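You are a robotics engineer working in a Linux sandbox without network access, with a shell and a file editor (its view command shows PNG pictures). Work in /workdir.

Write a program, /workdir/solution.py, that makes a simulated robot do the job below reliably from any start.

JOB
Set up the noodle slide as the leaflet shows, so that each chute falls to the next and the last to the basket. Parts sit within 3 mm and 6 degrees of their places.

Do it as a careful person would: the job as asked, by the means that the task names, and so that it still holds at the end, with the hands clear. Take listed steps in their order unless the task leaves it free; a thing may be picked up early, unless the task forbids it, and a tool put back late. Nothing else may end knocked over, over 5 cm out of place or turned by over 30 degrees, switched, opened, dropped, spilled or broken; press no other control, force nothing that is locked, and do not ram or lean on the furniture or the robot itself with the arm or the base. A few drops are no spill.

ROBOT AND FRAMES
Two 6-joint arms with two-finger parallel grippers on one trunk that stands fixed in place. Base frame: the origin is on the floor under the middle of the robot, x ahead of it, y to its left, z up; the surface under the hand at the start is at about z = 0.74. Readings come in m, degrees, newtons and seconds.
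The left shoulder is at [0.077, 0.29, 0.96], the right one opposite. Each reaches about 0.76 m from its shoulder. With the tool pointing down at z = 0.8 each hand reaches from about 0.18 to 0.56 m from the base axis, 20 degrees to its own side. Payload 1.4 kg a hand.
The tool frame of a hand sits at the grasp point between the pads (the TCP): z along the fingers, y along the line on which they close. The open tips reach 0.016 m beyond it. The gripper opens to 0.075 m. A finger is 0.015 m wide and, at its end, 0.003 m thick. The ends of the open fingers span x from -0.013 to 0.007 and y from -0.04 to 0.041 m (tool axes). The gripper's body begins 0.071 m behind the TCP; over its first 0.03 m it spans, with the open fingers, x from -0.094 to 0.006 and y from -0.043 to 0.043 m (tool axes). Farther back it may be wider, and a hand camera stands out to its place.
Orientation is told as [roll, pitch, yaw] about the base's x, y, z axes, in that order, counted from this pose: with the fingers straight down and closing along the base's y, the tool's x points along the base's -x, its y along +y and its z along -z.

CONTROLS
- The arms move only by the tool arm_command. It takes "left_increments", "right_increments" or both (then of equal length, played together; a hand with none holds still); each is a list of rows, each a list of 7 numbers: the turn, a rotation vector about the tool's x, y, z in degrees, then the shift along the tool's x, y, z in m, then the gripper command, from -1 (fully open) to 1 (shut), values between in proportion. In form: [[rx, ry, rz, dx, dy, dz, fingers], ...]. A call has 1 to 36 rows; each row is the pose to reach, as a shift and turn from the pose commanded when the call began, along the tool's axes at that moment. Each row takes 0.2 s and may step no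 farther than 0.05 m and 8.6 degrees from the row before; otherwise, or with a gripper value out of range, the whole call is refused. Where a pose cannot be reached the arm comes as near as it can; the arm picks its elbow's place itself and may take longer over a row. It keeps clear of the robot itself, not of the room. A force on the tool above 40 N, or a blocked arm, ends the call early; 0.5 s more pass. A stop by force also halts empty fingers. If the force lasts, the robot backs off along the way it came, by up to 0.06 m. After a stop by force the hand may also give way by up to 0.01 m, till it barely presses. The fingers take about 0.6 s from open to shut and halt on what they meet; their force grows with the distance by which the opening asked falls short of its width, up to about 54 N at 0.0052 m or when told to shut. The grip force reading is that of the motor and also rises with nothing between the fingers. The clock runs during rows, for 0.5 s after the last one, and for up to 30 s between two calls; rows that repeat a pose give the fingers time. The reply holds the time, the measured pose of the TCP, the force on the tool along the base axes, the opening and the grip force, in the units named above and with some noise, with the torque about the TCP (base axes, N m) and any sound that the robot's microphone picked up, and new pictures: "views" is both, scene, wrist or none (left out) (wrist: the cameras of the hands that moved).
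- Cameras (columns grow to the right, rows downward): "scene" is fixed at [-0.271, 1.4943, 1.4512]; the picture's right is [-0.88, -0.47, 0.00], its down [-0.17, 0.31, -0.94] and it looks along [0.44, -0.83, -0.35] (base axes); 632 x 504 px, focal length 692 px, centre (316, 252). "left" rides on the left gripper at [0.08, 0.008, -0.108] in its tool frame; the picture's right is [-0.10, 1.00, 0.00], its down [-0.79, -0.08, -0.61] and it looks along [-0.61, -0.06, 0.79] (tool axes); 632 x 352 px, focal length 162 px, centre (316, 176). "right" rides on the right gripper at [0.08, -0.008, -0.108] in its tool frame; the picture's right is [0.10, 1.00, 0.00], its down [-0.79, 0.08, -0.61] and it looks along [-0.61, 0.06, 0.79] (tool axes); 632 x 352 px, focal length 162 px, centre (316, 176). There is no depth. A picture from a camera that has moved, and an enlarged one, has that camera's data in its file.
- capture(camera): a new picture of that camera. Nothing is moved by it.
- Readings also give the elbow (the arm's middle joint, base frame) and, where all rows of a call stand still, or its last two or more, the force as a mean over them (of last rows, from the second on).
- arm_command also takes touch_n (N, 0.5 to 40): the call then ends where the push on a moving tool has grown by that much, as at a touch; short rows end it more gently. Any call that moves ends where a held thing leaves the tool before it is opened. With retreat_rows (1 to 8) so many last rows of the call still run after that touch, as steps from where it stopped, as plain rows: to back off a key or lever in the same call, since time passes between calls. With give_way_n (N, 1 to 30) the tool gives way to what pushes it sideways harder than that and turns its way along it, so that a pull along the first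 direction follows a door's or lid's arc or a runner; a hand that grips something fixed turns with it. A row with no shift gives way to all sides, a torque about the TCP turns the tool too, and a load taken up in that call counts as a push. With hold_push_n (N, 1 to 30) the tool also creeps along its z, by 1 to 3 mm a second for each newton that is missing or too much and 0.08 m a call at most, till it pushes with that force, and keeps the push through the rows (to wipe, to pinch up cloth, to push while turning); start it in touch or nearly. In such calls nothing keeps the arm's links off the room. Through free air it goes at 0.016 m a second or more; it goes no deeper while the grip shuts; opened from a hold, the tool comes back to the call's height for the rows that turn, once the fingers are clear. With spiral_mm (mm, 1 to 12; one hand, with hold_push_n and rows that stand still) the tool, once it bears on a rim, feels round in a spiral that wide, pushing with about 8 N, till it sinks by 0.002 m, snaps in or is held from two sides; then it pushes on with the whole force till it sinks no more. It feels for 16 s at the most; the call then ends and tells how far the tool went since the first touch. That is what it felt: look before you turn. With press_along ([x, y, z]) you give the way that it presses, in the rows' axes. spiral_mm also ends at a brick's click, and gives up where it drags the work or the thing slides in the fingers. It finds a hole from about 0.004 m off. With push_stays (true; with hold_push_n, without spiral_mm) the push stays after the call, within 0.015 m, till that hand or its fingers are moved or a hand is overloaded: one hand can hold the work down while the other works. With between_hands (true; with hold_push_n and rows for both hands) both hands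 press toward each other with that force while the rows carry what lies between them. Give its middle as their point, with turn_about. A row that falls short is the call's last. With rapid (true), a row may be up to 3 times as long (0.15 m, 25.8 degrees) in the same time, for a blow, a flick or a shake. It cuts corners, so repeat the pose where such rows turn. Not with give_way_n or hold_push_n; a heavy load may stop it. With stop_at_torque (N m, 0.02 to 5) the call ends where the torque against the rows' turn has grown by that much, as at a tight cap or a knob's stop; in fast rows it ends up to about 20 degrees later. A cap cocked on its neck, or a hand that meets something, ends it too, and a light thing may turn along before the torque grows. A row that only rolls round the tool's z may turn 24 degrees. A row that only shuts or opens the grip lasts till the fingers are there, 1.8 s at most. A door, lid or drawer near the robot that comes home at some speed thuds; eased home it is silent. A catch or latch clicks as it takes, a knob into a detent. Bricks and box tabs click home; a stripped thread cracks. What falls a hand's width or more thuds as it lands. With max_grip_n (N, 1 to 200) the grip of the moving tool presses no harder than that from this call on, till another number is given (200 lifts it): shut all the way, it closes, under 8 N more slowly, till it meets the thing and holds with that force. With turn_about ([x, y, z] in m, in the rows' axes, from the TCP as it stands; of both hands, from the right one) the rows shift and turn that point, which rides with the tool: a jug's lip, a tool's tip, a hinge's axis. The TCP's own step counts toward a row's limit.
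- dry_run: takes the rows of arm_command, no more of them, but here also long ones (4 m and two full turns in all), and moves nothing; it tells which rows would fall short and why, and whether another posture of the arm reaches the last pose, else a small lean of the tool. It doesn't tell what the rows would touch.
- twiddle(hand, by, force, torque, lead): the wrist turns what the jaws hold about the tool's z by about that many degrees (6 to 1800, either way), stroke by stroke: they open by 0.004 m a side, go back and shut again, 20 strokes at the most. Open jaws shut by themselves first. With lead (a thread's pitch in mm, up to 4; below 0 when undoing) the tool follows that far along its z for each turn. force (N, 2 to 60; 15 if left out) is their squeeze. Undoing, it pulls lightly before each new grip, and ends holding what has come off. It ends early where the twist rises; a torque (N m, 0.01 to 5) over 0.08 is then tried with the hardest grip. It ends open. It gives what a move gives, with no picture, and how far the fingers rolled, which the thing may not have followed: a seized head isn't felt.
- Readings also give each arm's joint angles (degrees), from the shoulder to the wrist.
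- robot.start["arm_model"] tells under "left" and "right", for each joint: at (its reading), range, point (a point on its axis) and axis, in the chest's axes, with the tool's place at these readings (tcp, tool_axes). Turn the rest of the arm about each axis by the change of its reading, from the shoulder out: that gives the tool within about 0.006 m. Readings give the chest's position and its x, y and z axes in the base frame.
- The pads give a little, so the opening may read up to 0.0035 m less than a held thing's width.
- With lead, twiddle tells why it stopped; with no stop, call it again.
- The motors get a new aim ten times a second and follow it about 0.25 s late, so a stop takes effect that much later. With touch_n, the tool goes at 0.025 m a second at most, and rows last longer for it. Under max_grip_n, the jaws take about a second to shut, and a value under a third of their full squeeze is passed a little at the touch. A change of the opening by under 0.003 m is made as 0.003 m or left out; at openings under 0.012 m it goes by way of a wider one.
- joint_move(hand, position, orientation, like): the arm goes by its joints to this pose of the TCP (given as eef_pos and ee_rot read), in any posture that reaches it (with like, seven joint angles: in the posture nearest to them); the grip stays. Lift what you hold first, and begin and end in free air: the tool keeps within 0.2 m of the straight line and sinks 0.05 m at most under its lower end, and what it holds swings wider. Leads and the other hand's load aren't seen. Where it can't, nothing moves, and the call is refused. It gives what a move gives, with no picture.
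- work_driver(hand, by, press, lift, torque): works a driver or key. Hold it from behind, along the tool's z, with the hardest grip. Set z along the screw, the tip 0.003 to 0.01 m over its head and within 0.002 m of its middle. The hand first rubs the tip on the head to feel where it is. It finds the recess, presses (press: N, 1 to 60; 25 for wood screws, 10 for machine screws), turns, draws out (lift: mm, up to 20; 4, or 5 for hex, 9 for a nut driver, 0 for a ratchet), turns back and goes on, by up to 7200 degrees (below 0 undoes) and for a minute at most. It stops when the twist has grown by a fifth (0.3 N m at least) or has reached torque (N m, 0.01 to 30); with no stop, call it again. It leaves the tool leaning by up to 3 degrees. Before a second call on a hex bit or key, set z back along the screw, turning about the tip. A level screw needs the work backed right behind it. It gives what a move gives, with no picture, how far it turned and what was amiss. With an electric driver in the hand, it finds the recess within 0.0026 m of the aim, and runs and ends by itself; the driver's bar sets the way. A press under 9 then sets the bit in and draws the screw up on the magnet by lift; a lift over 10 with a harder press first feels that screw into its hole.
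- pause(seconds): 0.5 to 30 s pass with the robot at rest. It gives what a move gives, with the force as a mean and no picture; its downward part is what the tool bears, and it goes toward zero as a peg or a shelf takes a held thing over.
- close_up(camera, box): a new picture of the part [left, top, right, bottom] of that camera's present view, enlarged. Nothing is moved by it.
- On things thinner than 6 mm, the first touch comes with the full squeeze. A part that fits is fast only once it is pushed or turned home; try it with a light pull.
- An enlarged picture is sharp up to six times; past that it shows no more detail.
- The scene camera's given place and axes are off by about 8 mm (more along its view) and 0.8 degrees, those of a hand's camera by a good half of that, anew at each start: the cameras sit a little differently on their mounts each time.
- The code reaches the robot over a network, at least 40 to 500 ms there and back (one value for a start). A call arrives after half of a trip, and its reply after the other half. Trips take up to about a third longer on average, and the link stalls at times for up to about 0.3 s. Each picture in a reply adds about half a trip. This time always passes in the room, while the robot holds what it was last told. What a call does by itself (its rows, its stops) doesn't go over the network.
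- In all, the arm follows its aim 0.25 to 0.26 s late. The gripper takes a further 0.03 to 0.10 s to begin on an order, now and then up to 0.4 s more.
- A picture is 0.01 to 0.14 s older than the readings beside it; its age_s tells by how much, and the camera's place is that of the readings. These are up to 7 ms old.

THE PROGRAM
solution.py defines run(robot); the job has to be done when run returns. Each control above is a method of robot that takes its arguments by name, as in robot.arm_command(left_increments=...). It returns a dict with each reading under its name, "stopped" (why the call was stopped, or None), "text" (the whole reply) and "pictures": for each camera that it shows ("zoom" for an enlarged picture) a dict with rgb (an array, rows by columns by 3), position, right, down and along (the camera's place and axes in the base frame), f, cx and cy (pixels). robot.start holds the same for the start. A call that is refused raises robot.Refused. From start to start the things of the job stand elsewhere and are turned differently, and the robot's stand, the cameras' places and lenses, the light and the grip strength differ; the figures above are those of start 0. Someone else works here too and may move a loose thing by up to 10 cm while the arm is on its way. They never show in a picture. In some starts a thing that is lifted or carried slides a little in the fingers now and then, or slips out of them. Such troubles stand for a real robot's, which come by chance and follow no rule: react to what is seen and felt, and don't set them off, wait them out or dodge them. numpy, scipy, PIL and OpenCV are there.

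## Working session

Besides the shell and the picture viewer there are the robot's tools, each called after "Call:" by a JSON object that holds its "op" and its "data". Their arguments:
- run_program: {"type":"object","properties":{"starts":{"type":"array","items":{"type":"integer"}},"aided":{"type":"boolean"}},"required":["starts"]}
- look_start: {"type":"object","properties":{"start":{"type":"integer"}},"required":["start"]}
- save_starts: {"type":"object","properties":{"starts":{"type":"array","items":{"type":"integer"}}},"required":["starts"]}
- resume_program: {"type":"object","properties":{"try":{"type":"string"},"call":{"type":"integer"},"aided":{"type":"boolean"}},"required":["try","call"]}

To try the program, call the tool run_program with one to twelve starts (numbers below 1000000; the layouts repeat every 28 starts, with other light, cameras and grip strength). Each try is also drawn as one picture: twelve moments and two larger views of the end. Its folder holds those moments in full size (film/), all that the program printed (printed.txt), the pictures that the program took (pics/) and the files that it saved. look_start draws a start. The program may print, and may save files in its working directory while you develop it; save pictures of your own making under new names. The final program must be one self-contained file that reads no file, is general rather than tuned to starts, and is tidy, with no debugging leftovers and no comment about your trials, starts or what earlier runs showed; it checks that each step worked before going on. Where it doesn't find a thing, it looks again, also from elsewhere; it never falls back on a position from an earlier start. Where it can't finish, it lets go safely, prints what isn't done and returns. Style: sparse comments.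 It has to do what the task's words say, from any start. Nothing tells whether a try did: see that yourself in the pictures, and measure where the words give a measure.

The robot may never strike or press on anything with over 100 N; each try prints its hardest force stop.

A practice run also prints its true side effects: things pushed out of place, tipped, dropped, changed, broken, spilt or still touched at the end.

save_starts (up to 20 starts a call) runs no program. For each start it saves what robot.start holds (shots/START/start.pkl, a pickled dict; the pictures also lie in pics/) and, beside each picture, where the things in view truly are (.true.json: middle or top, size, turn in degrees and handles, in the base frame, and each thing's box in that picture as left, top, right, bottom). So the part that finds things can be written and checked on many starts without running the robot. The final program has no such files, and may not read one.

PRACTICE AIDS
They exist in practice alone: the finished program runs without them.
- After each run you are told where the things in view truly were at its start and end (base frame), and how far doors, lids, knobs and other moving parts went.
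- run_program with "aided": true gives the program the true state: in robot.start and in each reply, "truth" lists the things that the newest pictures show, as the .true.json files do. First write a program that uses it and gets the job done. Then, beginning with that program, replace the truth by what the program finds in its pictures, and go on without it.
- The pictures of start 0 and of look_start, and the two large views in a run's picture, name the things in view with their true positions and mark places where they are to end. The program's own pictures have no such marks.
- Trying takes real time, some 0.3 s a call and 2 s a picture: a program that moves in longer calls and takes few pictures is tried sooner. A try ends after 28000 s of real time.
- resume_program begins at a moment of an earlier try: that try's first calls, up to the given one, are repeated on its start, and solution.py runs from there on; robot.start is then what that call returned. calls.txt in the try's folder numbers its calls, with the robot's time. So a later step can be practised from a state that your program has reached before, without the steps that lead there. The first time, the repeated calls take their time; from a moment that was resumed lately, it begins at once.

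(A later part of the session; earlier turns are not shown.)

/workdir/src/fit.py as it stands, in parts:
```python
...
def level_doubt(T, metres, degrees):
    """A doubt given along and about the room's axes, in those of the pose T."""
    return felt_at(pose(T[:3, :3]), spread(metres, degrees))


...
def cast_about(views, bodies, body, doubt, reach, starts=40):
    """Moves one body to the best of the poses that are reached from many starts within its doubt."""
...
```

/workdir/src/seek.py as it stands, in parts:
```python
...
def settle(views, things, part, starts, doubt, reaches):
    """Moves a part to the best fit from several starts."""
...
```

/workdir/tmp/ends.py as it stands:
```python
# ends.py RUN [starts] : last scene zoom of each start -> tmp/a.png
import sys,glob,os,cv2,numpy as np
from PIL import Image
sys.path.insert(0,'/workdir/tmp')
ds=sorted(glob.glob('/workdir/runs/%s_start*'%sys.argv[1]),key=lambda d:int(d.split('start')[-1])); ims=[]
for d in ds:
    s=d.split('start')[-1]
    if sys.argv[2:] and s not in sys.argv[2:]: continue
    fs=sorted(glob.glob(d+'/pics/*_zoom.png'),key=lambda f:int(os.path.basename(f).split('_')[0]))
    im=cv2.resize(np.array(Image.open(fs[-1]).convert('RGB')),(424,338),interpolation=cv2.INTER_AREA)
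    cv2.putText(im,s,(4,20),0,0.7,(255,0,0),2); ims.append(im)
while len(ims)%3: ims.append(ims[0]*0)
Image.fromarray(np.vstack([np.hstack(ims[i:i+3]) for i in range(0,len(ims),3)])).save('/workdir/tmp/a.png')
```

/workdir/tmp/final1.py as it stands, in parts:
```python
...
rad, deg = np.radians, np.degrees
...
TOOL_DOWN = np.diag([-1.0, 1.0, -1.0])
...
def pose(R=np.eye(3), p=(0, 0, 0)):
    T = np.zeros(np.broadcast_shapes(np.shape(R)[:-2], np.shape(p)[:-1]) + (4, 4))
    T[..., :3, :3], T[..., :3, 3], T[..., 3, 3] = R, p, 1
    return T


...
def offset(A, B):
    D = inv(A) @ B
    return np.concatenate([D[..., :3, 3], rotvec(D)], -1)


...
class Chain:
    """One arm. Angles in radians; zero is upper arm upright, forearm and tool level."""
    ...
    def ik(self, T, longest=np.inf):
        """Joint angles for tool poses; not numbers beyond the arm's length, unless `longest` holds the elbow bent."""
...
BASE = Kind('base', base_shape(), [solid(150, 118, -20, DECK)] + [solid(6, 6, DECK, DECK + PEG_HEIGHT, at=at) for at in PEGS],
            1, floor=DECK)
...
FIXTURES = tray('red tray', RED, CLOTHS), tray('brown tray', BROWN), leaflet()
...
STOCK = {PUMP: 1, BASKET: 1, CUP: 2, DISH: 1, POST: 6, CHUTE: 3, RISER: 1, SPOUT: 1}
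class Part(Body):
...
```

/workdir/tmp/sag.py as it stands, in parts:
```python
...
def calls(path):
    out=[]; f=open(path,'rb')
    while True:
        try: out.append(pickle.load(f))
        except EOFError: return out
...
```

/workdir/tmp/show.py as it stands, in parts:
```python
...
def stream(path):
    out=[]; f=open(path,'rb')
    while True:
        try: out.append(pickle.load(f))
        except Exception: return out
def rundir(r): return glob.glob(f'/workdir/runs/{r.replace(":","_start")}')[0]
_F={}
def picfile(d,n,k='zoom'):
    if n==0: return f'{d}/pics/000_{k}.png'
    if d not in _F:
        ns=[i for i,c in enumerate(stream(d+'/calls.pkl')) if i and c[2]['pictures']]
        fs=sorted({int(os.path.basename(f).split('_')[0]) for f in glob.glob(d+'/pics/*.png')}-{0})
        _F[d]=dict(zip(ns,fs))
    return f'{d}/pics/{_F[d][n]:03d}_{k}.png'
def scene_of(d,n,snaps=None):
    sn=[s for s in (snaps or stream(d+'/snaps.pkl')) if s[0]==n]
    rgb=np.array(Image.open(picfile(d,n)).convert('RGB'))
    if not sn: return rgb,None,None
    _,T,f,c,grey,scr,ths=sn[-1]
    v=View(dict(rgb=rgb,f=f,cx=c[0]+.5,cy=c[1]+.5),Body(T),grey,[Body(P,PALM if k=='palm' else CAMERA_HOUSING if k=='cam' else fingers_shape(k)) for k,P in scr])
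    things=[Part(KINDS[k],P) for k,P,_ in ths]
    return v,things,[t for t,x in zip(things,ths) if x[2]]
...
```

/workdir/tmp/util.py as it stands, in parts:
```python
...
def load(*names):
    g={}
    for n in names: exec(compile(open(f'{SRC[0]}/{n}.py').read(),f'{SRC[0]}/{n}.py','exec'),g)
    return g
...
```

```bash
cd /workdir/tmp && cat > wc.py <<'E'
from show import *
G=load('kin','shape','colour','fit','parts','arm','seek'); globals().update(G)
import show; show.__dict__.update(G); show.KINDS={k.name:k for k in (*STOCK,*FIXTURES,BASE)}
import time
for r,n,n0 in (('045:223',61,59),('045:223',95,93),('041:27',61,59),('041:23',240,238),('035:151',402,400),('045:219',608,606),('032:69',894,892),('032:65',144,142),('035:143',159,157)):
    d=rundir(r); snaps=stream(d+'/snaps.pkl'); picfile(d,min(s[0] for s in snaps if s[0]))
    n=max(k for k in show._F[d] if k<=n)
    v,things,sought=scene_of(d,n,snaps); p=sought[0]; others=[t for t in things if t is not p]
    prev=[s for s in snaps if s[0]<n and any(x and k==p.kind.name for k,_,x in s[6])][-1]; before=[P for k,P,x in prev[6] if x and k==p.kind.name][0]
    out=[]
    for m,a,reach in ((0.004,4,60),(0.01,4,130),(0.012,2,160)):
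        t=time.time(); o=Part(p.kind,before); doubt=level_doubt(before,m,a); cast_about([v],others+[o],o,doubt,reach); settle([v],others,o,[o.T],doubt,(10,4))
        out.append('%.2f/%.2f %s %.1fs'%(o.match,o.detail,(1000*(o.T-before)[:3,3]).round(),time.time()-t))
    print(r,n,p.kind.name,*out,sep=' | ')
E
python3 wc.py
```

```text
045:223 | 61 | pump | 0.29/0.33 [-9. -4. -3.] 0.1s | 0.34/0.34 [-23. -12.   4.] 0.1s | 0.32/0.34 [-20. -11.   4.] 0.1s
045:223 | 95 | pump | 0.25/0.30 [-1. -3. -6.] 0.1s | 0.34/0.32 [-21. -12.   5.] 0.1s | 0.33/0.37 [-21. -10.   5.] 0.1s
041:27 | 61 | pump | 0.14/0.24 [ 2. -9.  1.] 0.1s | 0.19/0.26 [  1. -14.   2.] 0.1s | 0.17/0.24 [  7. -12. -12.] 0.1s
041:23 | 240 | basket | 0.36/0.36 [-14.   4.  -6.] 0.1s | 0.58/0.51 [-17.  21. -14.] 0.1s | 0.24/0.26 [-21.  46.   3.] 0.1s
035:151 | 402 | chute | 0.35/0.40 [21. -2. -3.] 0.1s | 0.31/0.38 [25. -6. -6.] 0.2s | 0.18/0.29 [ 27. -32. -14.] 0.2s
045:219 | 608 | chute | 0.12/0.14 [  8. -10.   3.] 0.1s | 0.20/0.21 [ 46. -45.  -9.] 0.2s | 0.15/0.20 [ 47. -33. -38.] 0.2s
032:69 | 894 | spout | 0.44/0.42 [-4.  5. -1.] 0.1s | 0.42/0.42 [-3.  4. -0.] 0.1s | 0.42/0.42 [ 0.  2. -1.] 0.1s
032:65 | 144 | cup | 0.09/0.14 [-3. -1.  1.] 0.1s | 0.15/0.20 [ 4.  6. 15.] 0.1s | 0.17/0.21 [ 3.  6. 15.] 0.1s
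035:143 | 159 | basket | 0.29/0.24 [-3. -3. -1.] 0.1s | 0.30/0.28 [-5.  4. 17.] 0.1s | 0.17/0.20 [ 44.  40. -26.] 0.1s
```

```bash
cd /workdir/tmp && N=12 W=170 ../lg 045:223 57 61; cat > t1.py <<'E'
from show import *
np.set_printoptions(precision=1,suppress=True,linewidth=200)
for r in ('045:223','041:27'):
    d=rundir(r); calls=stream(d+'/calls.pkl'); snaps=stream(d+'/snaps.pkl'); ch=Chain(-1)
    for n in range(58,62):
        name,kw,rep=calls[n]
        if 'right_eef_pos' in rep:
            T=pose(Rotation.from_euler('xyz',rep['right_ee_rot'],degrees=True).as_matrix()@TOOL_DOWN,rep['right_eef_pos'])
            print(r,n,name,np.array(rep['right_joint angles']),deg(ch.ik(T)),1000*T[:3,3],rep['right_ft_force'],rep['right_wrist_torque'])
        else:
            p=rep['pictures']['zoom']; C=pose(np.c_[p['right'],p['down'],p['along']],p['position'])
            print(r,n,name,kw,p['f'],p.get('age_s'),[ (offset(C,s[1])*[1000,1000,1000,57,57,57]) for s in snaps if s[0]==n])
E
python3 t1.py; python3 show.py 041:27 59 61 
```

```text
57 snug/proud 0.13 0.19 [1.6 2.2 22. -4.8 1.5 1.1]
57 stock pump 0.19 542
57 snug/proud 0.06 0.07 [0.7 -1.1 4. 2.7 -0.8 -0.6]
57 stock basket 0.03 599
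57 snug/proud 0.13 0.16 [0.7 0.1 2.9 0.4 1.1 0.2]
57 stock cup 0.22 617
57 snug/proud 0.15 0.19 [0.1 -0.9 4.3 -0.1 -0.8 -0.2]
57 stock cup 0.22 584
57 snug/proud 0.17 0.24 [-0.1 -0.5 6.2 -2.4 -0.5 0.2]
57 stock dish 0.39 506
57 snug/proud 0.08 0.07 [0.4 1.6 18. -1.2 0.3 0.1]
57 stock post 0.1 456
045:223 58 arm_command [12.9 61.   0.  33.6 70.6 91.6  0.7] [ 12.9  60.9 -56.3  70.5   1.6   0.7] [ 566.7 -187.7  884.7] [-0.9, 0.6, -0.9] [0.01, -0.01, -0.06]
045:223 59 close_up {'camera': 'right', 'box': [207, 59, 437, 188]} 442.2 0.099 [array([-16.6,  -6.2, -17.2,   5.5,  -0.1,   2.2])]
045:223 60 arm_command [15.2 38.3  0.  86.9 19.7 98.5 12.8] [15.2 38.3 -3.1 19.7  8.4 12.8] [ 567.1 -178.   854.4] [5.6, 1.4, -0.4] [0.01, 0.03, 0.06]
045:223 61 close_up {'camera': 'right', 'box': [221, 74, 409, 179]} 543.3 0.08 [array([-18.4,  -3.6, -15.5,   5.6,  -1.1,   0. ]), array([-19.1,  -4.7, -15.8,   5.8,  -1.1,   0. ])]
041:27 58 arm_command [13.1 61.8  0.  31.6 71.5 91.8  1.3] [ 13.1  61.8 -58.4  71.5   1.7   1.3] [ 568.5 -185.9  886.9] [-5.5, -1.3, 0.1] [0.0, -0.05, 0.0]
041:27 59 close_up {'camera': 'right', 'box': [204, 54, 438, 185]} 435.4 0.022 [array([-16.9,  -4.5, -15.3,   5.9,  -0.2,   2.3])]
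041:27 60 arm_command [15.  37.9  0.  86.7 18.7 98.5 13. ] [15.  38.  -3.3 18.7  8.5 13. ] [ 572.9 -177.7  860.4] [5.3, 0.8, -0.3] [-0.03, 0.04, 0.07]
041:27 61 close_up {'camera': 'right', 'box': [219, 73, 409, 179]} 538.1 0.048 [array([-18.5,  -3.5, -13.9,   6.1,  -1.3,   0.2]), array([-19.3,  -3.4, -14.2,   6.1,  -1.2,   0.1])]
```

Call:
{"op": "run_program", "data": {"starts": [224,225,226,227,228,229,232,233,234,235], "aided": true}}

```text
start 224: the program ran to its end; ended at 1491 s after 764 calls; force stops 0; side effects: none; picture: runs/046_start224/film.png
truly, at the start (base frame, m): noodle slide base middle [0.499, 0.03, 0.757], turned -91.0 degrees; post piece middle [0.439, -0.18, 0.776], turned -90.0 degrees; bamboo chute middle [0.458, 0.307, 0.77], turned -92.0 degrees; post piece middle [0.577, -0.424, 0.776], turned -47.0 degrees; post piece middle [0.439, -0.24, 0.776], turned -90.0 degrees; bamboo chute middle [0.532, 0.304, 0.77], turned -92.0 degrees; post piece middle [0.503, -0.171, 0.776], turned 114.0 degrees; post piece middle [0.439, -0.3, 0.776], turned -90.0 degrees; post piece middle [0.514, -0.267, 0.776], turned -131.0 degrees; bamboo chute middle [0.689, 0.356, 0.765], turned -10.0 degrees; dipping cup middle [0.445, -0.37, 0.77], turned -90.0 degrees; dipping cup middle [0.507, -0.432, 0.77], turned -90.0 degrees; noodle basket middle [0.554, 0.471, 0.764], turned -92.0 degrees; spring onion dish middle [0.469, 0.474, 0.757], turned -92.0 degrees; water pump middle [0.583, -0.19, 0.77], turned -90.0 degrees; riser pipe middle [0.592, -0.375, 0.848], turned -90.0 degrees
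truly, at the end (base frame, m): noodle slide base middle [0.5, 0.03, 0.757], turned -91.0 degrees; post piece middle [0.527, 0.124, 0.793], turned -92.0 degrees; bamboo chute middle [0.431, 0.067, 0.837], turned -91.0 degrees; post piece middle [0.585, 0.028, 0.893], turned -1.0 degrees; post piece middle [0.527, 0.124, 0.843], turned -92.0 degrees; bamboo chute middle [0.528, 0.124, 0.887], turned 178.0 degrees; post piece middle [0.585, 0.028, 0.843], turned 89.0 degrees; post piece middle [0.431, 0.067, 0.793], turned -1.0 degrees; post piece middle [0.585, 0.028, 0.793], turned -91.0 degrees; bamboo chute middle [0.585, 0.028, 0.937], turned 89.0 degrees; dipping cup middle [0.506, -0.012, 0.779], turned -80.0 degrees; dipping cup middle [0.505, -0.082, 0.779], turned -48.0 degrees; noodle basket middle [0.428, -0.06, 0.765], turned 89.0 degrees; spring onion dish middle [0.509, 0.057, 0.766], turned -147.0 degrees; water pump middle [0.582, -0.093, 0.771], turned -91.0 degrees; riser pipe middle [0.583, -0.093, 0.886], turned -1.0 degrees

start 225: the program ran to its end; ended at 2298 s after 1031 calls; force stops 0; side effects: none; picture: runs/046_start225/film.png
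truly, at the start (base frame, m): noodle slide base middle [0.484, 0.135, 0.757], turned 169.0 degrees; post piece middle [0.439, -0.08, 0.776], turned -90.0 degrees; bamboo chute middle [0.457, 0.403, 0.77], turned -91.0 degrees; post piece middle [0.584, -0.351, 0.776], turned -109.0 degrees; post piece middle [0.439, -0.14, 0.776], turned -90.0 degrees; bamboo chute middle [0.531, 0.402, 0.77], turned -91.0 degrees; post piece middle [0.493, -0.067, 0.776], turned -65.0 degrees; post piece middle [0.439, -0.2, 0.776], turned -90.0 degrees; post piece middle [0.515, -0.238, 0.776], turned -122.0 degrees; bamboo chute middle [0.605, 0.401, 0.77], turned -91.0 degrees; dipping cup middle [0.445, -0.27, 0.77], turned -90.0 degrees; dipping cup middle [0.507, -0.332, 0.77], turned -90.0 degrees; noodle basket middle [0.548, 0.57, 0.764], turned -91.0 degrees; spring onion dish middle [0.463, 0.571, 0.757], turned -91.0 degrees; water pump middle [0.583, -0.09, 0.77], turned -90.0 degrees; riser pipe middle [0.592, -0.275, 0.848], turned -90.0 degrees
truly, at the end (base frame, m): noodle slide base middle [0.485, 0.135, 0.757], turned 169.0 degrees; post piece middle [0.533, 0.197, 0.793], turned -101.0 degrees; bamboo chute middle [0.533, 0.196, 0.837], turned 169.0 degrees; post piece middle [0.468, 0.052, 0.893], turned -101.0 degrees; post piece middle [0.573, 0.092, 0.793], turned -13.0 degrees; bamboo chute middle [0.573, 0.091, 0.887], turned 77.0 degrees; post piece middle [0.468, 0.052, 0.843], turned -101.0 degrees; post piece middle [0.573, 0.092, 0.843], turned -13.0 degrees; post piece middle [0.468, 0.052, 0.793], turned -11.0 degrees; bamboo chute middle [0.746, 0.365, 0.758], turned -109.0 degrees; dipping cup middle [0.443, 0.136, 0.779], turned -38.0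 degrees; dipping cup middle [0.374, 0.149, 0.779], turned -74.0 degrees; noodle basket middle [0.411, 0.22, 0.765], turned 168.0 degrees; spring onion dish middle [0.51, 0.122, 0.766], turned -112.0 degrees; water pump middle [0.351, 0.076, 0.771], turned -11.0 degrees; riser pipe middle [0.592, -0.275, 0.848], turned -90.0 degrees
Not in place: highest chute, riser, spout

start 226: the program ran to its end; ended at 1669 s after 829 calls; force stops 0; side effects: none; picture: runs/046_start226/film.png
truly, at the start (base frame, m): noodle slide base middle [0.494, 0.001, 0.757], turned -172.0 degrees; post piece middle [0.439, -0.23, 0.776], turned -90.0 degrees; bamboo chute middle [0.443, 0.256, 0.77], turned -90.0 degrees; post piece middle [0.508, -0.405, 0.776], turned -175.0 degrees; post piece middle [0.439, -0.29, 0.776], turned -90.0 degrees; bamboo chute middle [0.517, 0.256, 0.77], turned -90.0 degrees; post piece middle [0.614, -0.353, 0.776], turned -91.0 degrees; post piece middle [0.439, -0.35, 0.776], turned -90.0 degrees; post piece middle [0.503, -0.35, 0.776], turned -90.0 degrees; bamboo chute middle [0.591, 0.256, 0.77], turned -90.0 degrees; dipping cup middle [0.445, -0.42, 0.77], turned -90.0 degrees; dipping cup middle [0.507, -0.482, 0.77], turned -90.0 degrees; noodle basket middle [0.532, 0.423, 0.764], turned -90.0 degrees; spring onion dish middle [0.447, 0.423, 0.757], turned -90.0 degrees; water pump middle [0.554, -0.243, 0.77], turned 93.0 degrees; riser pipe middle [0.592, -0.425, 0.848], turned -90.0 degrees
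truly, at the end (base frame, m): noodle slide base middle [0.494, 0.001, 0.757], turned -172.0 degrees; post piece middle [0.507, -0.083, 0.843], turned -81.0 degrees; bamboo chute middle [0.506, -0.083, 0.937], turned 9.0 degrees; post piece middle [0.592, -0.01, 0.843], turned -172.0 degrees; post piece middle [0.592, -0.01, 0.793], turned -82.0 degrees; bamboo chute middle [0.52, 0.075, 0.837], turned -172.0 degrees; post piece middle [0.507, -0.083, 0.893], turned -81.0 degrees; post piece middle [0.519, 0.075, 0.793], turned -82.0 degrees; post piece middle [0.506, -0.083, 0.793], turned 8.0 degrees; bamboo chute middle [0.592, -0.01, 0.887], turned 98.0 degrees; dipping cup middle [0.455, -0.013, 0.779], turned -68.0 degrees; dipping cup middle [0.385, -0.022, 0.779], turned -69.0 degrees; noodle basket middle [0.396, 0.057, 0.765], turned -172.0 degrees; spring onion dish middle [0.524, -0.004, 0.766], turned -123.0 degrees; water pump middle [0.388, -0.099, 0.771], turned -172.0 degrees; riser pipe middle [0.388, -0.099, 0.886], turned 8.0 degrees

start 227: the program ran to its end; ended at 1742 s after 834 calls; force stops 0; side effects: none; picture: runs/046_start227/film.png
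truly, at the start (base frame, m): noodle slide base middle [0.515, -0.022, 0.757], turned -87.0 degrees; post piece middle [0.439, -0.23, 0.776], turned -90.0 degrees; bamboo chute middle [0.469, 0.251, 0.77], turned -89.0 degrees; post piece middle [0.494, -0.275, 0.776], turned -19.0 degrees; post piece middle [0.439, -0.29, 0.776], turned -90.0 degrees; bamboo chute middle [0.543, 0.253, 0.77], turned -89.0 degrees; post piece middle [0.523, -0.408, 0.776], turned -141.0 degrees; post piece middle [0.439, -0.35, 0.776], turned -90.0 degrees; post piece middle [0.515, -0.228, 0.776], turned 83.0 degrees; bamboo chute middle [0.616, 0.255, 0.77], turned -89.0 degrees; dipping cup middle [0.445, -0.42, 0.77], turned -90.0 degrees; dipping cup middle [0.522, -0.47, 0.77], turned -178.0 degrees; noodle basket middle [0.553, 0.42, 0.764], turned -89.0 degrees; spring onion dish middle [0.468, 0.418, 0.757], turned -89.0 degrees; water pump middle [0.583, -0.24, 0.77], turned -90.0 degrees; riser pipe middle [0.592, -0.425, 0.848], turned -90.0 degrees
truly, at the end (base frame, m): noodle slide base middle [0.516, -0.022, 0.757], turned -87.0 degrees; post piece middle [0.535, 0.074, 0.843], turned -87.0 degrees; bamboo chute middle [0.536, 0.074, 0.887], turned -177.0 degrees; post piece middle [0.601, -0.017, 0.843], turned 3.0 degrees; post piece middle [0.444, 0.008, 0.793], turned -86.0 degrees; bamboo chute middle [0.444, 0.009, 0.837], turned -86.0 degrees; post piece middle [0.535, 0.074, 0.793], turned -177.0 degrees; post piece middle [0.6, -0.017, 0.793], turned -87.0 degrees; post piece middle [0.601, -0.018, 0.893], turned 93.0 degrees; bamboo chute middle [0.601, -0.018, 0.937], turned 93.0 degrees; dipping cup middle [0.527, -0.064, 0.779], turned -55.0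 degrees; dipping cup middle [0.531, -0.134, 0.779], turned -20.0 degrees; noodle basket middle [0.452, -0.118, 0.765], turned 93.0 degrees; spring onion dish middle [0.522, 0.006, 0.766], turned -150.0 degrees; water pump middle [0.608, -0.137, 0.771], turned -85.0 degrees; riser pipe middle [0.608, -0.136, 0.886], turned 6.0 degrees

start 228: the program ran to its end; ended at 1587 s after 809 calls; force stops 0; side effects: none; picture: runs/046_start228/film.png
truly, at the start (base frame, m): noodle slide base middle [0.5, 0.029, 0.757], turned -94.0 degrees; post piece middle [0.439, -0.18, 0.776], turned -90.0 degrees; bamboo chute middle [0.443, 0.306, 0.77], turned -90.0 degrees; post piece middle [0.528, -0.175, 0.776], turned -114.0 degrees; post piece middle [0.439, -0.24, 0.776], turned -90.0 degrees; bamboo chute middle [0.517, 0.306, 0.77], turned -90.0 degrees; post piece middle [0.495, -0.278, 0.776], turned 93.0 degrees; post piece middle [0.439, -0.3, 0.776], turned -90.0 degrees; post piece middle [0.648, -0.335, 0.771], turned 5.0 degrees; bamboo chute middle [0.648, 0.411, 0.765], turned -44.0 degrees; dipping cup middle [0.445, -0.37, 0.77], turned -90.0 degrees; dipping cup middle [0.533, -0.365, 0.77], turned 169.0 degrees; noodle basket middle [0.532, 0.473, 0.764], turned -90.0 degrees; spring onion dish middle [0.447, 0.473, 0.757], turned -90.0 degrees; water pump middle [0.559, -0.256, 0.77], turned 78.0 degrees; riser pipe middle [0.592, -0.375, 0.848], turned -90.0 degrees
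truly, at the end (base frame, m): noodle slide base middle [0.5, 0.029, 0.757], turned -94.0 degrees; post piece middle [0.433, 0.068, 0.793], turned -94.0 degrees; bamboo chute middle [0.531, 0.123, 0.887], turned 176.0 degrees; post piece middle [0.585, 0.024, 0.843], turned -95.0 degrees; post piece middle [0.585, 0.024, 0.793], turned -94.0 degrees; bamboo chute middle [0.433, 0.068, 0.837], turned -94.0 degrees; post piece middle [0.531, 0.123, 0.843], turned 176.0 degrees; post piece middle [0.531, 0.122, 0.793], turned -94.0 degrees; post piece middle [0.585, 0.024, 0.893], turned 85.0 degrees; bamboo chute middle [0.585, 0.024, 0.937], turned 85.0 degrees; dipping cup middle [0.505, -0.014, 0.779], turned -65.0 degrees; dipping cup middle [0.502, -0.083, 0.779], turned -5.0 degrees; noodle basket middle [0.425, -0.058, 0.765], turned 86.0 degrees; spring onion dish middle [0.509, 0.056, 0.766], turned -157.0 degrees; water pump middle [0.577, -0.096, 0.771], turned 87.0 degrees; riser pipe middle [0.577, -0.096, 0.886], turned -1.0 degrees

start 229: the program ran to its end; ended at 1501 s after 816 calls; force stops 0; side effects: none; picture: runs/046_start229/film.png
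truly, at the start (base frame, m): noodle slide base middle [0.494, 0.039, 0.757], turned -90.0 degrees; post piece middle [0.439, -0.18, 0.776], turned -90.0 degrees; bamboo chute middle [0.443, 0.306, 0.77], turned -90.0 degrees; post piece middle [0.529, -0.19, 0.776], turned -177.0 degrees; post piece middle [0.439, -0.24, 0.776], turned -90.0 degrees; bamboo chute middle [0.517, 0.306, 0.77], turned -90.0 degrees; post piece middle [0.493, -0.246, 0.776], turned -169.0 degrees; post piece middle [0.439, -0.3, 0.776], turned -90.0 degrees; post piece middle [0.503, -0.3, 0.776], turned -90.0 degrees; bamboo chute middle [0.596, 0.378, 0.77], turned 92.0 degrees; dipping cup middle [0.445, -0.37, 0.77], turned -90.0 degrees; dipping cup middle [0.507, -0.432, 0.77], turned -90.0 degrees; noodle basket middle [0.532, 0.473, 0.764], turned -90.0 degrees; spring onion dish middle [0.447, 0.473, 0.757], turned -90.0 degrees; water pump middle [0.594, -0.208, 0.77], turned -76.0 degrees; riser pipe middle [0.592, -0.375, 0.848], turned -90.0 degrees
truly, at the end (base frame, m): noodle slide base middle [0.494, 0.04, 0.757], turned -90.0 degrees; post piece middle [0.519, 0.135, 0.793], turned 0.0 degrees; bamboo chute middle [0.425, 0.075, 0.837], turned -90.0 degrees; post piece middle [0.58, 0.04, 0.893], turned -180.0 degrees; post piece middle [0.425, 0.075, 0.793], turned -90.0 degrees; bamboo chute middle [0.52, 0.135, 0.887], turned -179.0 degrees; post piece middle [0.52, 0.135, 0.843], turned -89.0 degrees; post piece middle [0.58, 0.04, 0.793], turned -90.0 degrees; post piece middle [0.58, 0.04, 0.843], turned -90.0 degrees; bamboo chute middle [0.58, 0.04, 0.937], turned 91.0 degrees; dipping cup middle [0.501, -0.001, 0.779], turned -63.0 degrees; dipping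 cup middle [0.503, -0.071, 0.779], turned -43.0 degrees; noodle basket middle [0.425, -0.052, 0.765], turned 90.0 degrees; spring onion dish middle [0.502, 0.068, 0.766], turned -32.0 degrees; water pump middle [0.581, -0.08, 0.771], turned -90.0 degrees; riser pipe middle [0.581, -0.079, 0.886], turned 0.0 degrees

start 232: the program ran to its end; ended at 1686 s after 840 calls; force stops 0; side effects: none; picture: runs/046_start232/film.png
truly, at the start (base frame, m): noodle slide base middle [0.51, 0.075, 0.757], turned -91.0 degrees; post piece middle [0.439, -0.13, 0.776], turned -90.0 degrees; bamboo chute middle [0.446, 0.357, 0.77], turned -93.0 degrees; post piece middle [0.503, -0.13, 0.776], turned -90.0 degrees; post piece middle [0.439, -0.19, 0.776], turned -90.0 degrees; bamboo chute middle [0.52, 0.352, 0.77], turned -93.0 degrees; post piece middle [0.503, -0.19, 0.776], turned -90.0 degrees; post piece middle [0.439, -0.25, 0.776], turned -90.0 degrees; post piece middle [0.496, -0.237, 0.776], turned -46.0 degrees; bamboo chute middle [0.619, 0.439, 0.77], turned -82.0 degrees; dipping cup middle [0.445, -0.32, 0.77], turned -90.0 degrees; dipping cup middle [0.515, -0.335, 0.77], turned 92.0 degrees; noodle basket middle [0.545, 0.518, 0.764], turned -93.0 degrees; spring onion dish middle [0.46, 0.523, 0.757], turned -93.0 degrees; water pump middle [0.563, -0.135, 0.77], turned 147.0 degrees; riser pipe middle [0.592, -0.325, 0.848], turned -90.0 degrees
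truly, at the end (base frame, m): noodle slide base middle [0.51, 0.075, 0.757], turned -91.0 degrees; post piece middle [0.538, 0.169, 0.793], turned -2.0 degrees; bamboo chute middle [0.539, 0.168, 0.887], turned 177.0 degrees; post piece middle [0.441, 0.112, 0.793], turned -91.0 degrees; post piece middle [0.595, 0.073, 0.793], turned -92.0 degrees; bamboo chute middle [0.442, 0.112, 0.837], turned -91.0 degrees; post piece middle [0.595, 0.072, 0.893], turned -92.0 degrees; post piece middle [0.538, 0.169, 0.843], turned -93.0 degrees; post piece middle [0.595, 0.072, 0.843], turned -2.0 degrees; bamboo chute middle [0.596, 0.072, 0.937], turned 88.0 degrees; dipping cup middle [0.517, 0.034, 0.779], turned -66.0 degrees; dipping cup middle [0.516, -0.036, 0.779], turned 136.0 degrees; noodle basket middle [0.439, -0.015, 0.765], turned 88.0 degrees; spring onion dish middle [0.519, 0.102, 0.766], turned 180.0 degrees; water pump middle [0.592, -0.047, 0.771], turned 89.0 degrees; riser pipe middle [0.593, -0.047, 0.886], turned -1.0 degrees

start 233: the program ran to its end; ended at 1785 s after 875 calls; force stops 0; side effects: none; picture: runs/046_start233/film.png
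truly, at the start (base frame, m): noodle slide base middle [0.512, 0.074, 0.757], turned -91.0 degrees; post piece middle [0.439, -0.13, 0.776], turned -90.0 degrees; bamboo chute middle [0.443, 0.356, 0.77], turned -90.0 degrees; post piece middle [0.493, -0.115, 0.776], turned 153.0 degrees; post piece middle [0.439, -0.19, 0.776], turned -90.0 degrees; bamboo chute middle [0.517, 0.356, 0.77], turned -90.0 degrees; post piece middle [0.503, -0.19, 0.776], turned -90.0 degrees; post piece middle [0.439, -0.25, 0.776], turned -90.0 degrees; post piece middle [0.503, -0.25, 0.776], turned -90.0 degrees; bamboo chute middle [0.613, 0.375, 0.77], turned 103.0 degrees; dipping cup middle [0.445, -0.32, 0.77], turned -90.0 degrees; dipping cup middle [0.519, -0.324, 0.77], turned 71.0 degrees; noodle basket middle [0.532, 0.523, 0.764], turned -90.0 degrees; spring onion dish middle [0.447, 0.523, 0.757], turned -90.0 degrees; water pump middle [0.583, -0.14, 0.77], turned -90.0 degrees; riser pipe middle [0.592, -0.325, 0.848], turned -90.0 degrees
truly, at the end (base frame, m): noodle slide base middle [0.513, 0.074, 0.757], turned -91.0 degrees; post piece middle [0.54, 0.168, 0.793], turned -1.0 degrees; bamboo chute middle [0.541, 0.169, 0.887], turned 179.0 degrees; post piece middle [0.541, 0.169, 0.843], turned 179.0 degrees; post piece middle [0.444, 0.111, 0.793], turned -1.0 degrees; bamboo chute middle [0.444, 0.111, 0.837], turned -91.0 degrees; post piece middle [0.598, 0.072, 0.843], turned -1.0 degrees; post piece middle [0.598, 0.072, 0.793], turned -91.0 degrees; post piece middle [0.598, 0.072, 0.893], turned -91.0 degrees; bamboo chute middle [0.598, 0.071, 0.937], turned 89.0 degrees; dipping cup middle [0.519, 0.033, 0.779], turned -46.0 degrees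; dipping cup middle [0.518, -0.037, 0.779], turned 131.0 degrees; noodle basket middle [0.441, -0.014, 0.765], turned 89.0 degrees; spring onion dish middle [0.522, 0.102, 0.766], turned -15.0 degrees; water pump middle [0.595, -0.048, 0.771], turned -91.0 degrees; riser pipe middle [0.596, -0.046, 0.886], turned -1.0 degrees

start 234: the program ran to its end; ended at 2179 s after 932 calls; force stops 0; side effects: none; picture: runs/046_start234/film.png
truly, at the start (base frame, m): noodle slide base middle [0.528, 0.023, 0.757], turned -90.0 degrees; post piece middle [0.439, -0.18, 0.776], turned -90.0 degrees; bamboo chute middle [0.43, 0.303, 0.77], turned -94.0 degrees; post piece middle [0.52, -0.227, 0.776], turned -145.0 degrees; post piece middle [0.439, -0.24, 0.776], turned -90.0 degrees; bamboo chute middle [0.504, 0.299, 0.77], turned -94.0 degrees; post piece middle [0.648, -0.193, 0.771], turned 11.0 degrees; post piece middle [0.439, -0.3, 0.776], turned -90.0 degrees; post piece middle [0.544, -0.282, 0.776], turned -157.0 degrees; bamboo chute middle [0.655, 0.344, 0.766], turned -143.0 degrees; dipping cup middle [0.445, -0.37, 0.77], turned -90.0 degrees; dipping cup middle [0.507, -0.432, 0.77], turned -90.0 degrees; noodle basket middle [0.529, 0.465, 0.764], turned -94.0 degrees; spring onion dish middle [0.444, 0.47, 0.757], turned -94.0 degrees; water pump middle [0.583, -0.19, 0.77], turned -90.0 degrees; riser pipe middle [0.592, -0.375, 0.848], turned -90.0 degrees
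truly, at the end (base frame, m): noodle slide base middle [0.529, 0.023, 0.757], turned -90.0 degrees; post piece middle [0.553, 0.118, 0.793], turned -91.0 degrees; bamboo chute middle [0.458, 0.059, 0.837], turned -89.0 degrees; post piece middle [0.614, 0.023, 0.793], turned -90.0 degrees; post piece middle [0.459, 0.058, 0.793], turned -90.0 degrees; bamboo chute middle [0.614, 0.024, 0.937], turned 90.0 degrees; post piece middle [0.614, 0.024, 0.893], turned 0.0 degrees; post piece middle [0.554, 0.118, 0.843], turned -91.0 degrees; post piece middle [0.614, 0.024, 0.843], turned -90.0 degrees; bamboo chute middle [0.554, 0.118, 0.887], turned 179.0 degrees; dipping cup middle [0.538, -0.02, 0.779], turned -74.0 degrees; dipping cup middle [0.537, -0.088, 0.779], turned -36.0 degrees; noodle basket middle [0.458, -0.069, 0.765], turned 90.0 degrees; spring onion dish middle [0.537, 0.051, 0.766], turned -153.0 degrees; water pump middle [0.615, -0.097, 0.771], turned -89.0 degrees; riser pipe middle [0.615, -0.096, 0.886], turned 1.0 degrees

start 235: the program ran to its end; ended at 1858 s after 825 calls; force stops 0; side effects: none; picture: runs/046_start235/film.png
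truly, at the start (base frame, m): noodle slide base middle [0.498, 0.026, 0.757], turned -90.0 degrees; post piece middle [0.436, -0.181, 0.776], turned -90.0 degrees; bamboo chute middle [0.443, 0.306, 0.77], turned -90.0 degrees; post piece middle [0.584, -0.301, 0.776], turned -64.0 degrees; post piece middle [0.436, -0.241, 0.776], turned -90.0 degrees; bamboo chute middle [0.517, 0.306, 0.77], turned -90.0 degrees; post piece middle [0.511, -0.264, 0.776], turned 127.0 degrees; post piece middle [0.437, -0.301, 0.776], turned -90.0 degrees; post piece middle [0.514, -0.336, 0.776], turned -56.0 degrees; bamboo chute middle [0.591, 0.306, 0.77], turned -90.0 degrees; dipping cup middle [0.443, -0.371, 0.77], turned -90.0 degrees; dipping cup middle [0.505, -0.432, 0.77], turned -90.0 degrees; noodle basket middle [0.532, 0.473, 0.764], turned -90.0 degrees; spring onion dish middle [0.447, 0.473, 0.757], turned -90.0 degrees; water pump middle [0.58, -0.19, 0.77], turned -90.0 degrees; riser pipe middle [0.59, -0.375, 0.848], turned -90.0 degrees
truly, at the end (base frame, m): noodle slide base middle [0.499, 0.027, 0.757], turned -90.0 degrees; post piece middle [0.524, 0.121, 0.793], turned -90.0 degrees; bamboo chute middle [0.525, 0.122, 0.887], turned 178.0 degrees; post piece middle [0.584, 0.026, 0.893], turned -1.0 degrees; post piece middle [0.524, 0.122, 0.843], turned -92.0 degrees; bamboo chute middle [0.429, 0.062, 0.837], turned -90.0 degrees; post piece middle [0.584, 0.026, 0.843], turned 179.0 degrees; post piece middle [0.429, 0.062, 0.793], turned -90.0 degrees; post piece middle [0.584, 0.026, 0.793], turned -90.0 degrees; bamboo chute middle [0.584, 0.026, 0.937], turned 89.0 degrees; dipping cup middle [0.508, -0.015, 0.779], turned -62.0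 degrees; dipping cup middle [0.507, -0.086, 0.779], turned -44.0 degrees; noodle basket middle [0.429, -0.065, 0.765], turned 90.0 degrees; spring onion dish middle [0.506, 0.054, 0.766], turned -145.0 degrees; water pump middle [0.584, -0.093, 0.771], turned -90.0 degrees; riser pipe middle [0.584, -0.093, 0.886], turned 0.0 degrees
```

```bash
cd /workdir; ./sm 046 | cut -c1-300 | head -40; N=70 W=170 ./lg 046:225 640 1031 'PICK|aim|put|SETBACK|close|inspect|gripped|find chute|wide|tight|in hand|BLOCKED|measured|width'; cd tmp; python3 ends.py 046
```

```text
== 224 [764 p344 1117s] 
== 225 [1030 p408 1959s] 203 pump does not go in ;599 chute is not seen clearly ;865 stopped in row 1 (left hand): the held thing l;905 stopped in row 4 (left hand): the held thing l;935 no chute within reach ;965 no chute within reach ;995 no chute within reach ;1025 no chute within reach ;
== 226 [829 p353 1210s] 
== 227 [834 p354 1266s] 
== 228 [809 p351 1213s] 
== 229 [816 p366 1099s] 716 spout is not seen clearly ;
== 232 [840 p359 1267s] 
== 233 [875 p386 1349s] 66 stopped in row 8 (right hand): the held thing l;458 chute is not seen clearly ;
== 234 [932 p382 1745s] 669 post is not where it was ;
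== 235 [825 p352 1319s] 
645 in hand 1 [0.79 0.74 0.74] 3 0.93 [-0. -0. -0.5 -0.1 -0.2 0.]
645 measured 0.91/1385 0.98/212 0.98/919 [0.1 0.2 0.1 0.2 0.1 0.9] ERR(-0 1 0 y0 t1/1)
651 in hand 1 [0.76 0.71 0.71] 3 0.9 [-0. 0. 0.1 0. -0.1 -0.]
651 measured 0.91/1168 0.95/222 0.98/529 [0.1 0.1 0.1 0.2 0.1 0.6] ERR(0 1 0 y0 t0/0)
659 in hand 1 [0.77 0.72 0.72] 3 0.91 [-0. -0. -0.2 0. -0.3 0.]
662 in hand 1 [0.77 0.72 0.72] 3 0.9 [-0. -0. -0.2 0. -0.3 0.]
662 measured 0.82/1200 0.96/154 0.99/551 [0.1 0.1 0.1 0.2 0.1 1.4] ERR(0 1 1 y-0 t0/0)
667 aim 9 post left (442 -201 747 y1 t0) lean 44.82 26.0 False
670 inspect 0.97 124 [0.8 -2.1 3.4 -0.9 0.4 -1.2] (442 -203 751 y0 t1) ERR(3 -2 6 y1 t1/0)
671 PICK 9 post left (442 -202 752 y1 t1) lean 46.13 26.0 False
673 close 0.98 175 [0.4 -0.8 0.5 0. 0. -0.5] (442 -203 752 y0 t1) ERR(3 -2 7 y1 t1/0)
676 width 25.5 26.0
677 gripped 0.86 [-0.7 0.3 -1.3 0.4 -0.3 1.2] [0.2 0.3 0.2 0.5 0.2 1.]
678 put post slot 0.14
685 in hand 1 [0.71 0.67 0.67] 3 0.9 [-0.1 -0.1 -0.1 0.2 -0.4 0.]
685 measured 0.90/288 0.97/391 0.98/755 [0.1 0.2 0.1 0.4 0.2 1.1] ERR(0 1 1 y1 t2/2)
690 in hand 1 [0.72 0.68 0.67] 3 0.92 [0. 0.1 0.1 -0. -0.2 0.1]
690 measured 0.96/249 0.96/255 0.99/424 [0.1 0.1 0.1 0.3 0.2 0.9] ERR(0 1 1 y0 t0/0)
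696 in hand 1 [0.7 0.65 0.65] 3 0.89 [-0.3 -0.1 0.4 0. -0.6 -0.1]
699 in hand 1 [0.71 0.67 0.67] 3 0.91 [-0. -0. 0.1 -0. -0.3 -0.1]
699 measured 0.91/260 0.97/159 1.00/454 [0.1 0.1 0.1 0.3 0.2 1.5] ERR(0 0 1 y0 t0/0)
704 aim 10 post right (496 -67 746 y25 t1) lean 30.51 26.0 False
708 inspect 0.93 124 [-2.1 -0.3 0.1 -0.4 0.2 -1.1] (494 -68 746 y24 t0) ERR(-1 -1 2 y-0 t0/0)
709 PICK 10 post right (494 -68 746 y25 t0) lean 30.05 26.0 False
711 close 0.96 163 [0.5 -1.9 -0.6 0.2 -0.1 0.3] (495 -70 746 y25 t0) ERR(0 -3 1 y1 t0/0)
714 width 25.9 26.0
715 gripped 0.82 [3.3 1.3 -3.1 -0.3 -0.1 -0.2] [0.2 0.3 0.2 0.3 0.3 0.9]
716 put post slot 0.05
723 in hand 1 [0.67 0.62 0.63] 3 0.89 [0.6 0. -0.7 -0.2 -0.4 0.1]
723 measured 0.89/336 0.93/513 0.96/1131 [0.1 0.1 0.1 0.2 0.2 1.] ERR(1 0 1 y-1 t1/1)
728 in hand 1 [0.67 0.62 0.61] 3 0.87 [-0. 0.1 0.1 -0.1 0.2 0.]
728 measured 0.91/262 0.95/346 0.97/472 [0.1 0.1 0.1 0.2 0.2 0.8] ERR(1 0 1 y-1 t0/1)
736 in hand 1 [0.67 0.62 0.62] 3 0.89 [-0.5 -0. 0.5 0.1 0.1 0.1]
739 in hand 1 [0.66 0.61 0.6] 3 0.84 [-0.6 0. 0.6 -0.1 0.2 0.]
739 measured 0.86/303 0.96/243 0.98/490 [0.1 0.1 0.1 0.2 0.2 1.6] ERR(1 -0 0 y-0 t0/0)
744 aim 11 middle chute left (560 486 745 y-89 t3) lean 17.79 41.0 (290 341 740 y90 t0)
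748 inspect 0.95 359 [0.1 -3.6 2. -3.1 0.3 0.2] (556 486 747 y-89 t1) ERR(-3 1 2 y-0 t0/0)
749 PICK 11 middle chute left (556 486 747 y-88 t1) lean 15.97 41.0 (290 341 740 y90 t0)
751 close 0.88 299 [-2.1 -0.8 0.1 -0. 0.5 0.5] (556 488 747 y-88 t1) ERR(-4 3 2 y0 t1/0)
756 width 39.4 41.0
757 gripped 0.91 [-0.9 -0.7 -0.3 -0.3 -0.3 0.5] [1. 0.7 0.4 0.9 0.4 0.3]
758 put middle chute (290 341 740 y90 t0) 0.5
761 in hand 1 [0.65 0.61 0.62] 3 0.79 [-0.1 0. 0. -0.2 -0. -0.1]
768 aim 11 middle chute left (290 341 740 y90 t0) lean 20.61 41.0 False
770 inspect 0.92 353 [1.5 -0.3 0.2 0.4 -0.5 0.1] (290 342 740 y90 t1) ERR(-4 0 0 y0 t1/0)
770 PICK 11 middle chute left (290 342 740 y90 t1) lean 20.0 41.0 False
772 close 0.98 322 [-0.3 0.6 -0.5 0.1 0.1 -0.1] (290 342 740 y90 t1) ERR(-4 -0 -0 y0 t1/0)
775 width 40.1 41.0
776 gripped 0.92 [-1. 1.2 -0.7 -1.2 -0.2 -0.2] [0.3 0.5 0.4 0.6 0.3 0.3]
777 put middle chute slot 0.51
784 in hand 1 [0.75 0.7 0.7] 3 0.89 [-0. -0. -0.1 0.1 -0.2 -0.1]
784 measured 0.85/1405 0.89/351 0.63/125 0.90/749 [0.2 0.2 0.1 0.2 0.1 0.8] ERR(1 1 1 y-0 t0/0)
789 in hand 1 [0.77 0.72 0.72] 3 0.92 [0. -0.1 0.2 0.2 -0.3 0.]
789 measured 0.84/1192 0.92/250 0.46/35 0.91/209 [0.1 0.1 0.1 0.2 0.1 0.6] ERR(1 1 0 y0 t0/0)
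799 in hand 1 [0.76 0.71 0.71] 3 0.89 [0.1 -0. 0.5 0.1 -0.3 -0.]
802 in hand 1 [0.76 0.71 0.71] 3 0.88 [0.1 -0.1 0.5 0.1 -0.3 -0.]
802 measured 0.82/1233 0.92/172 0.47/32 0.88/239 [0.1 0.1 0.1 0.2 0.1 1.8] ERR(0 1 0 y0 t1/1)
807 aim 12 post right (588 -352 746 y70 t0) lean 30.12 26.0 False
811 inspect 0.89 117 [-2.8 3.5 1.1 0.2 0.3 0.8] (583 -353 747 y71 t1) ERR(-1 -1 3 y0 t1/0)
812 PICK 12 post right (583 -353 748 y71 t1) lean 30.05 26.0 False
814 close 0.96 156 [1.4 -0.3 -2.6 0.2 -0.2 0.3] (584 -352 745 y72 t0) ERR(-1 0 1 y1 t0/0)
817 width 25.6 26.0
818 gripped 0.85 [1.3 -0.8 -1.4 0.8 -0.3 0.4] [0.2 0.3 0.2 0.3 0.3 0.9]
819 put post slot 0.12
826 in hand 1 [0.7 0.65 0.65] 3 0.89 [0.7 -0. -0.8 -0. -0.3 0.2]
826 measured 0.95/361 0.97/506 0.70/105 0.96/700 [0.1 0.1 0.1 0.2 0.2 1.] ERR(1 -0 1 y2 t0/0)
831 in hand 1 [0.71 0.66 0.66] 3 0.89 [0.2 -0. -0.2 -0.1 -0. -0.1]
831 measured 0.95/284 0.97/359 0.98/46 0.98/265 [0.1 0.1 0.1 0.2 0.2 0.8] ERR(1 0 0 y2 t0/0)
843 in hand 1 [0.71 0.65 0.66] 3 0.93 [-0.3 0. 0.3 -0.1 0.1 -0.1]
846 in hand 1 [0.72 0.67 0.67] 3 0.92 [-0.2 0. 0.2 -0.1 0.1 -0.1]
```

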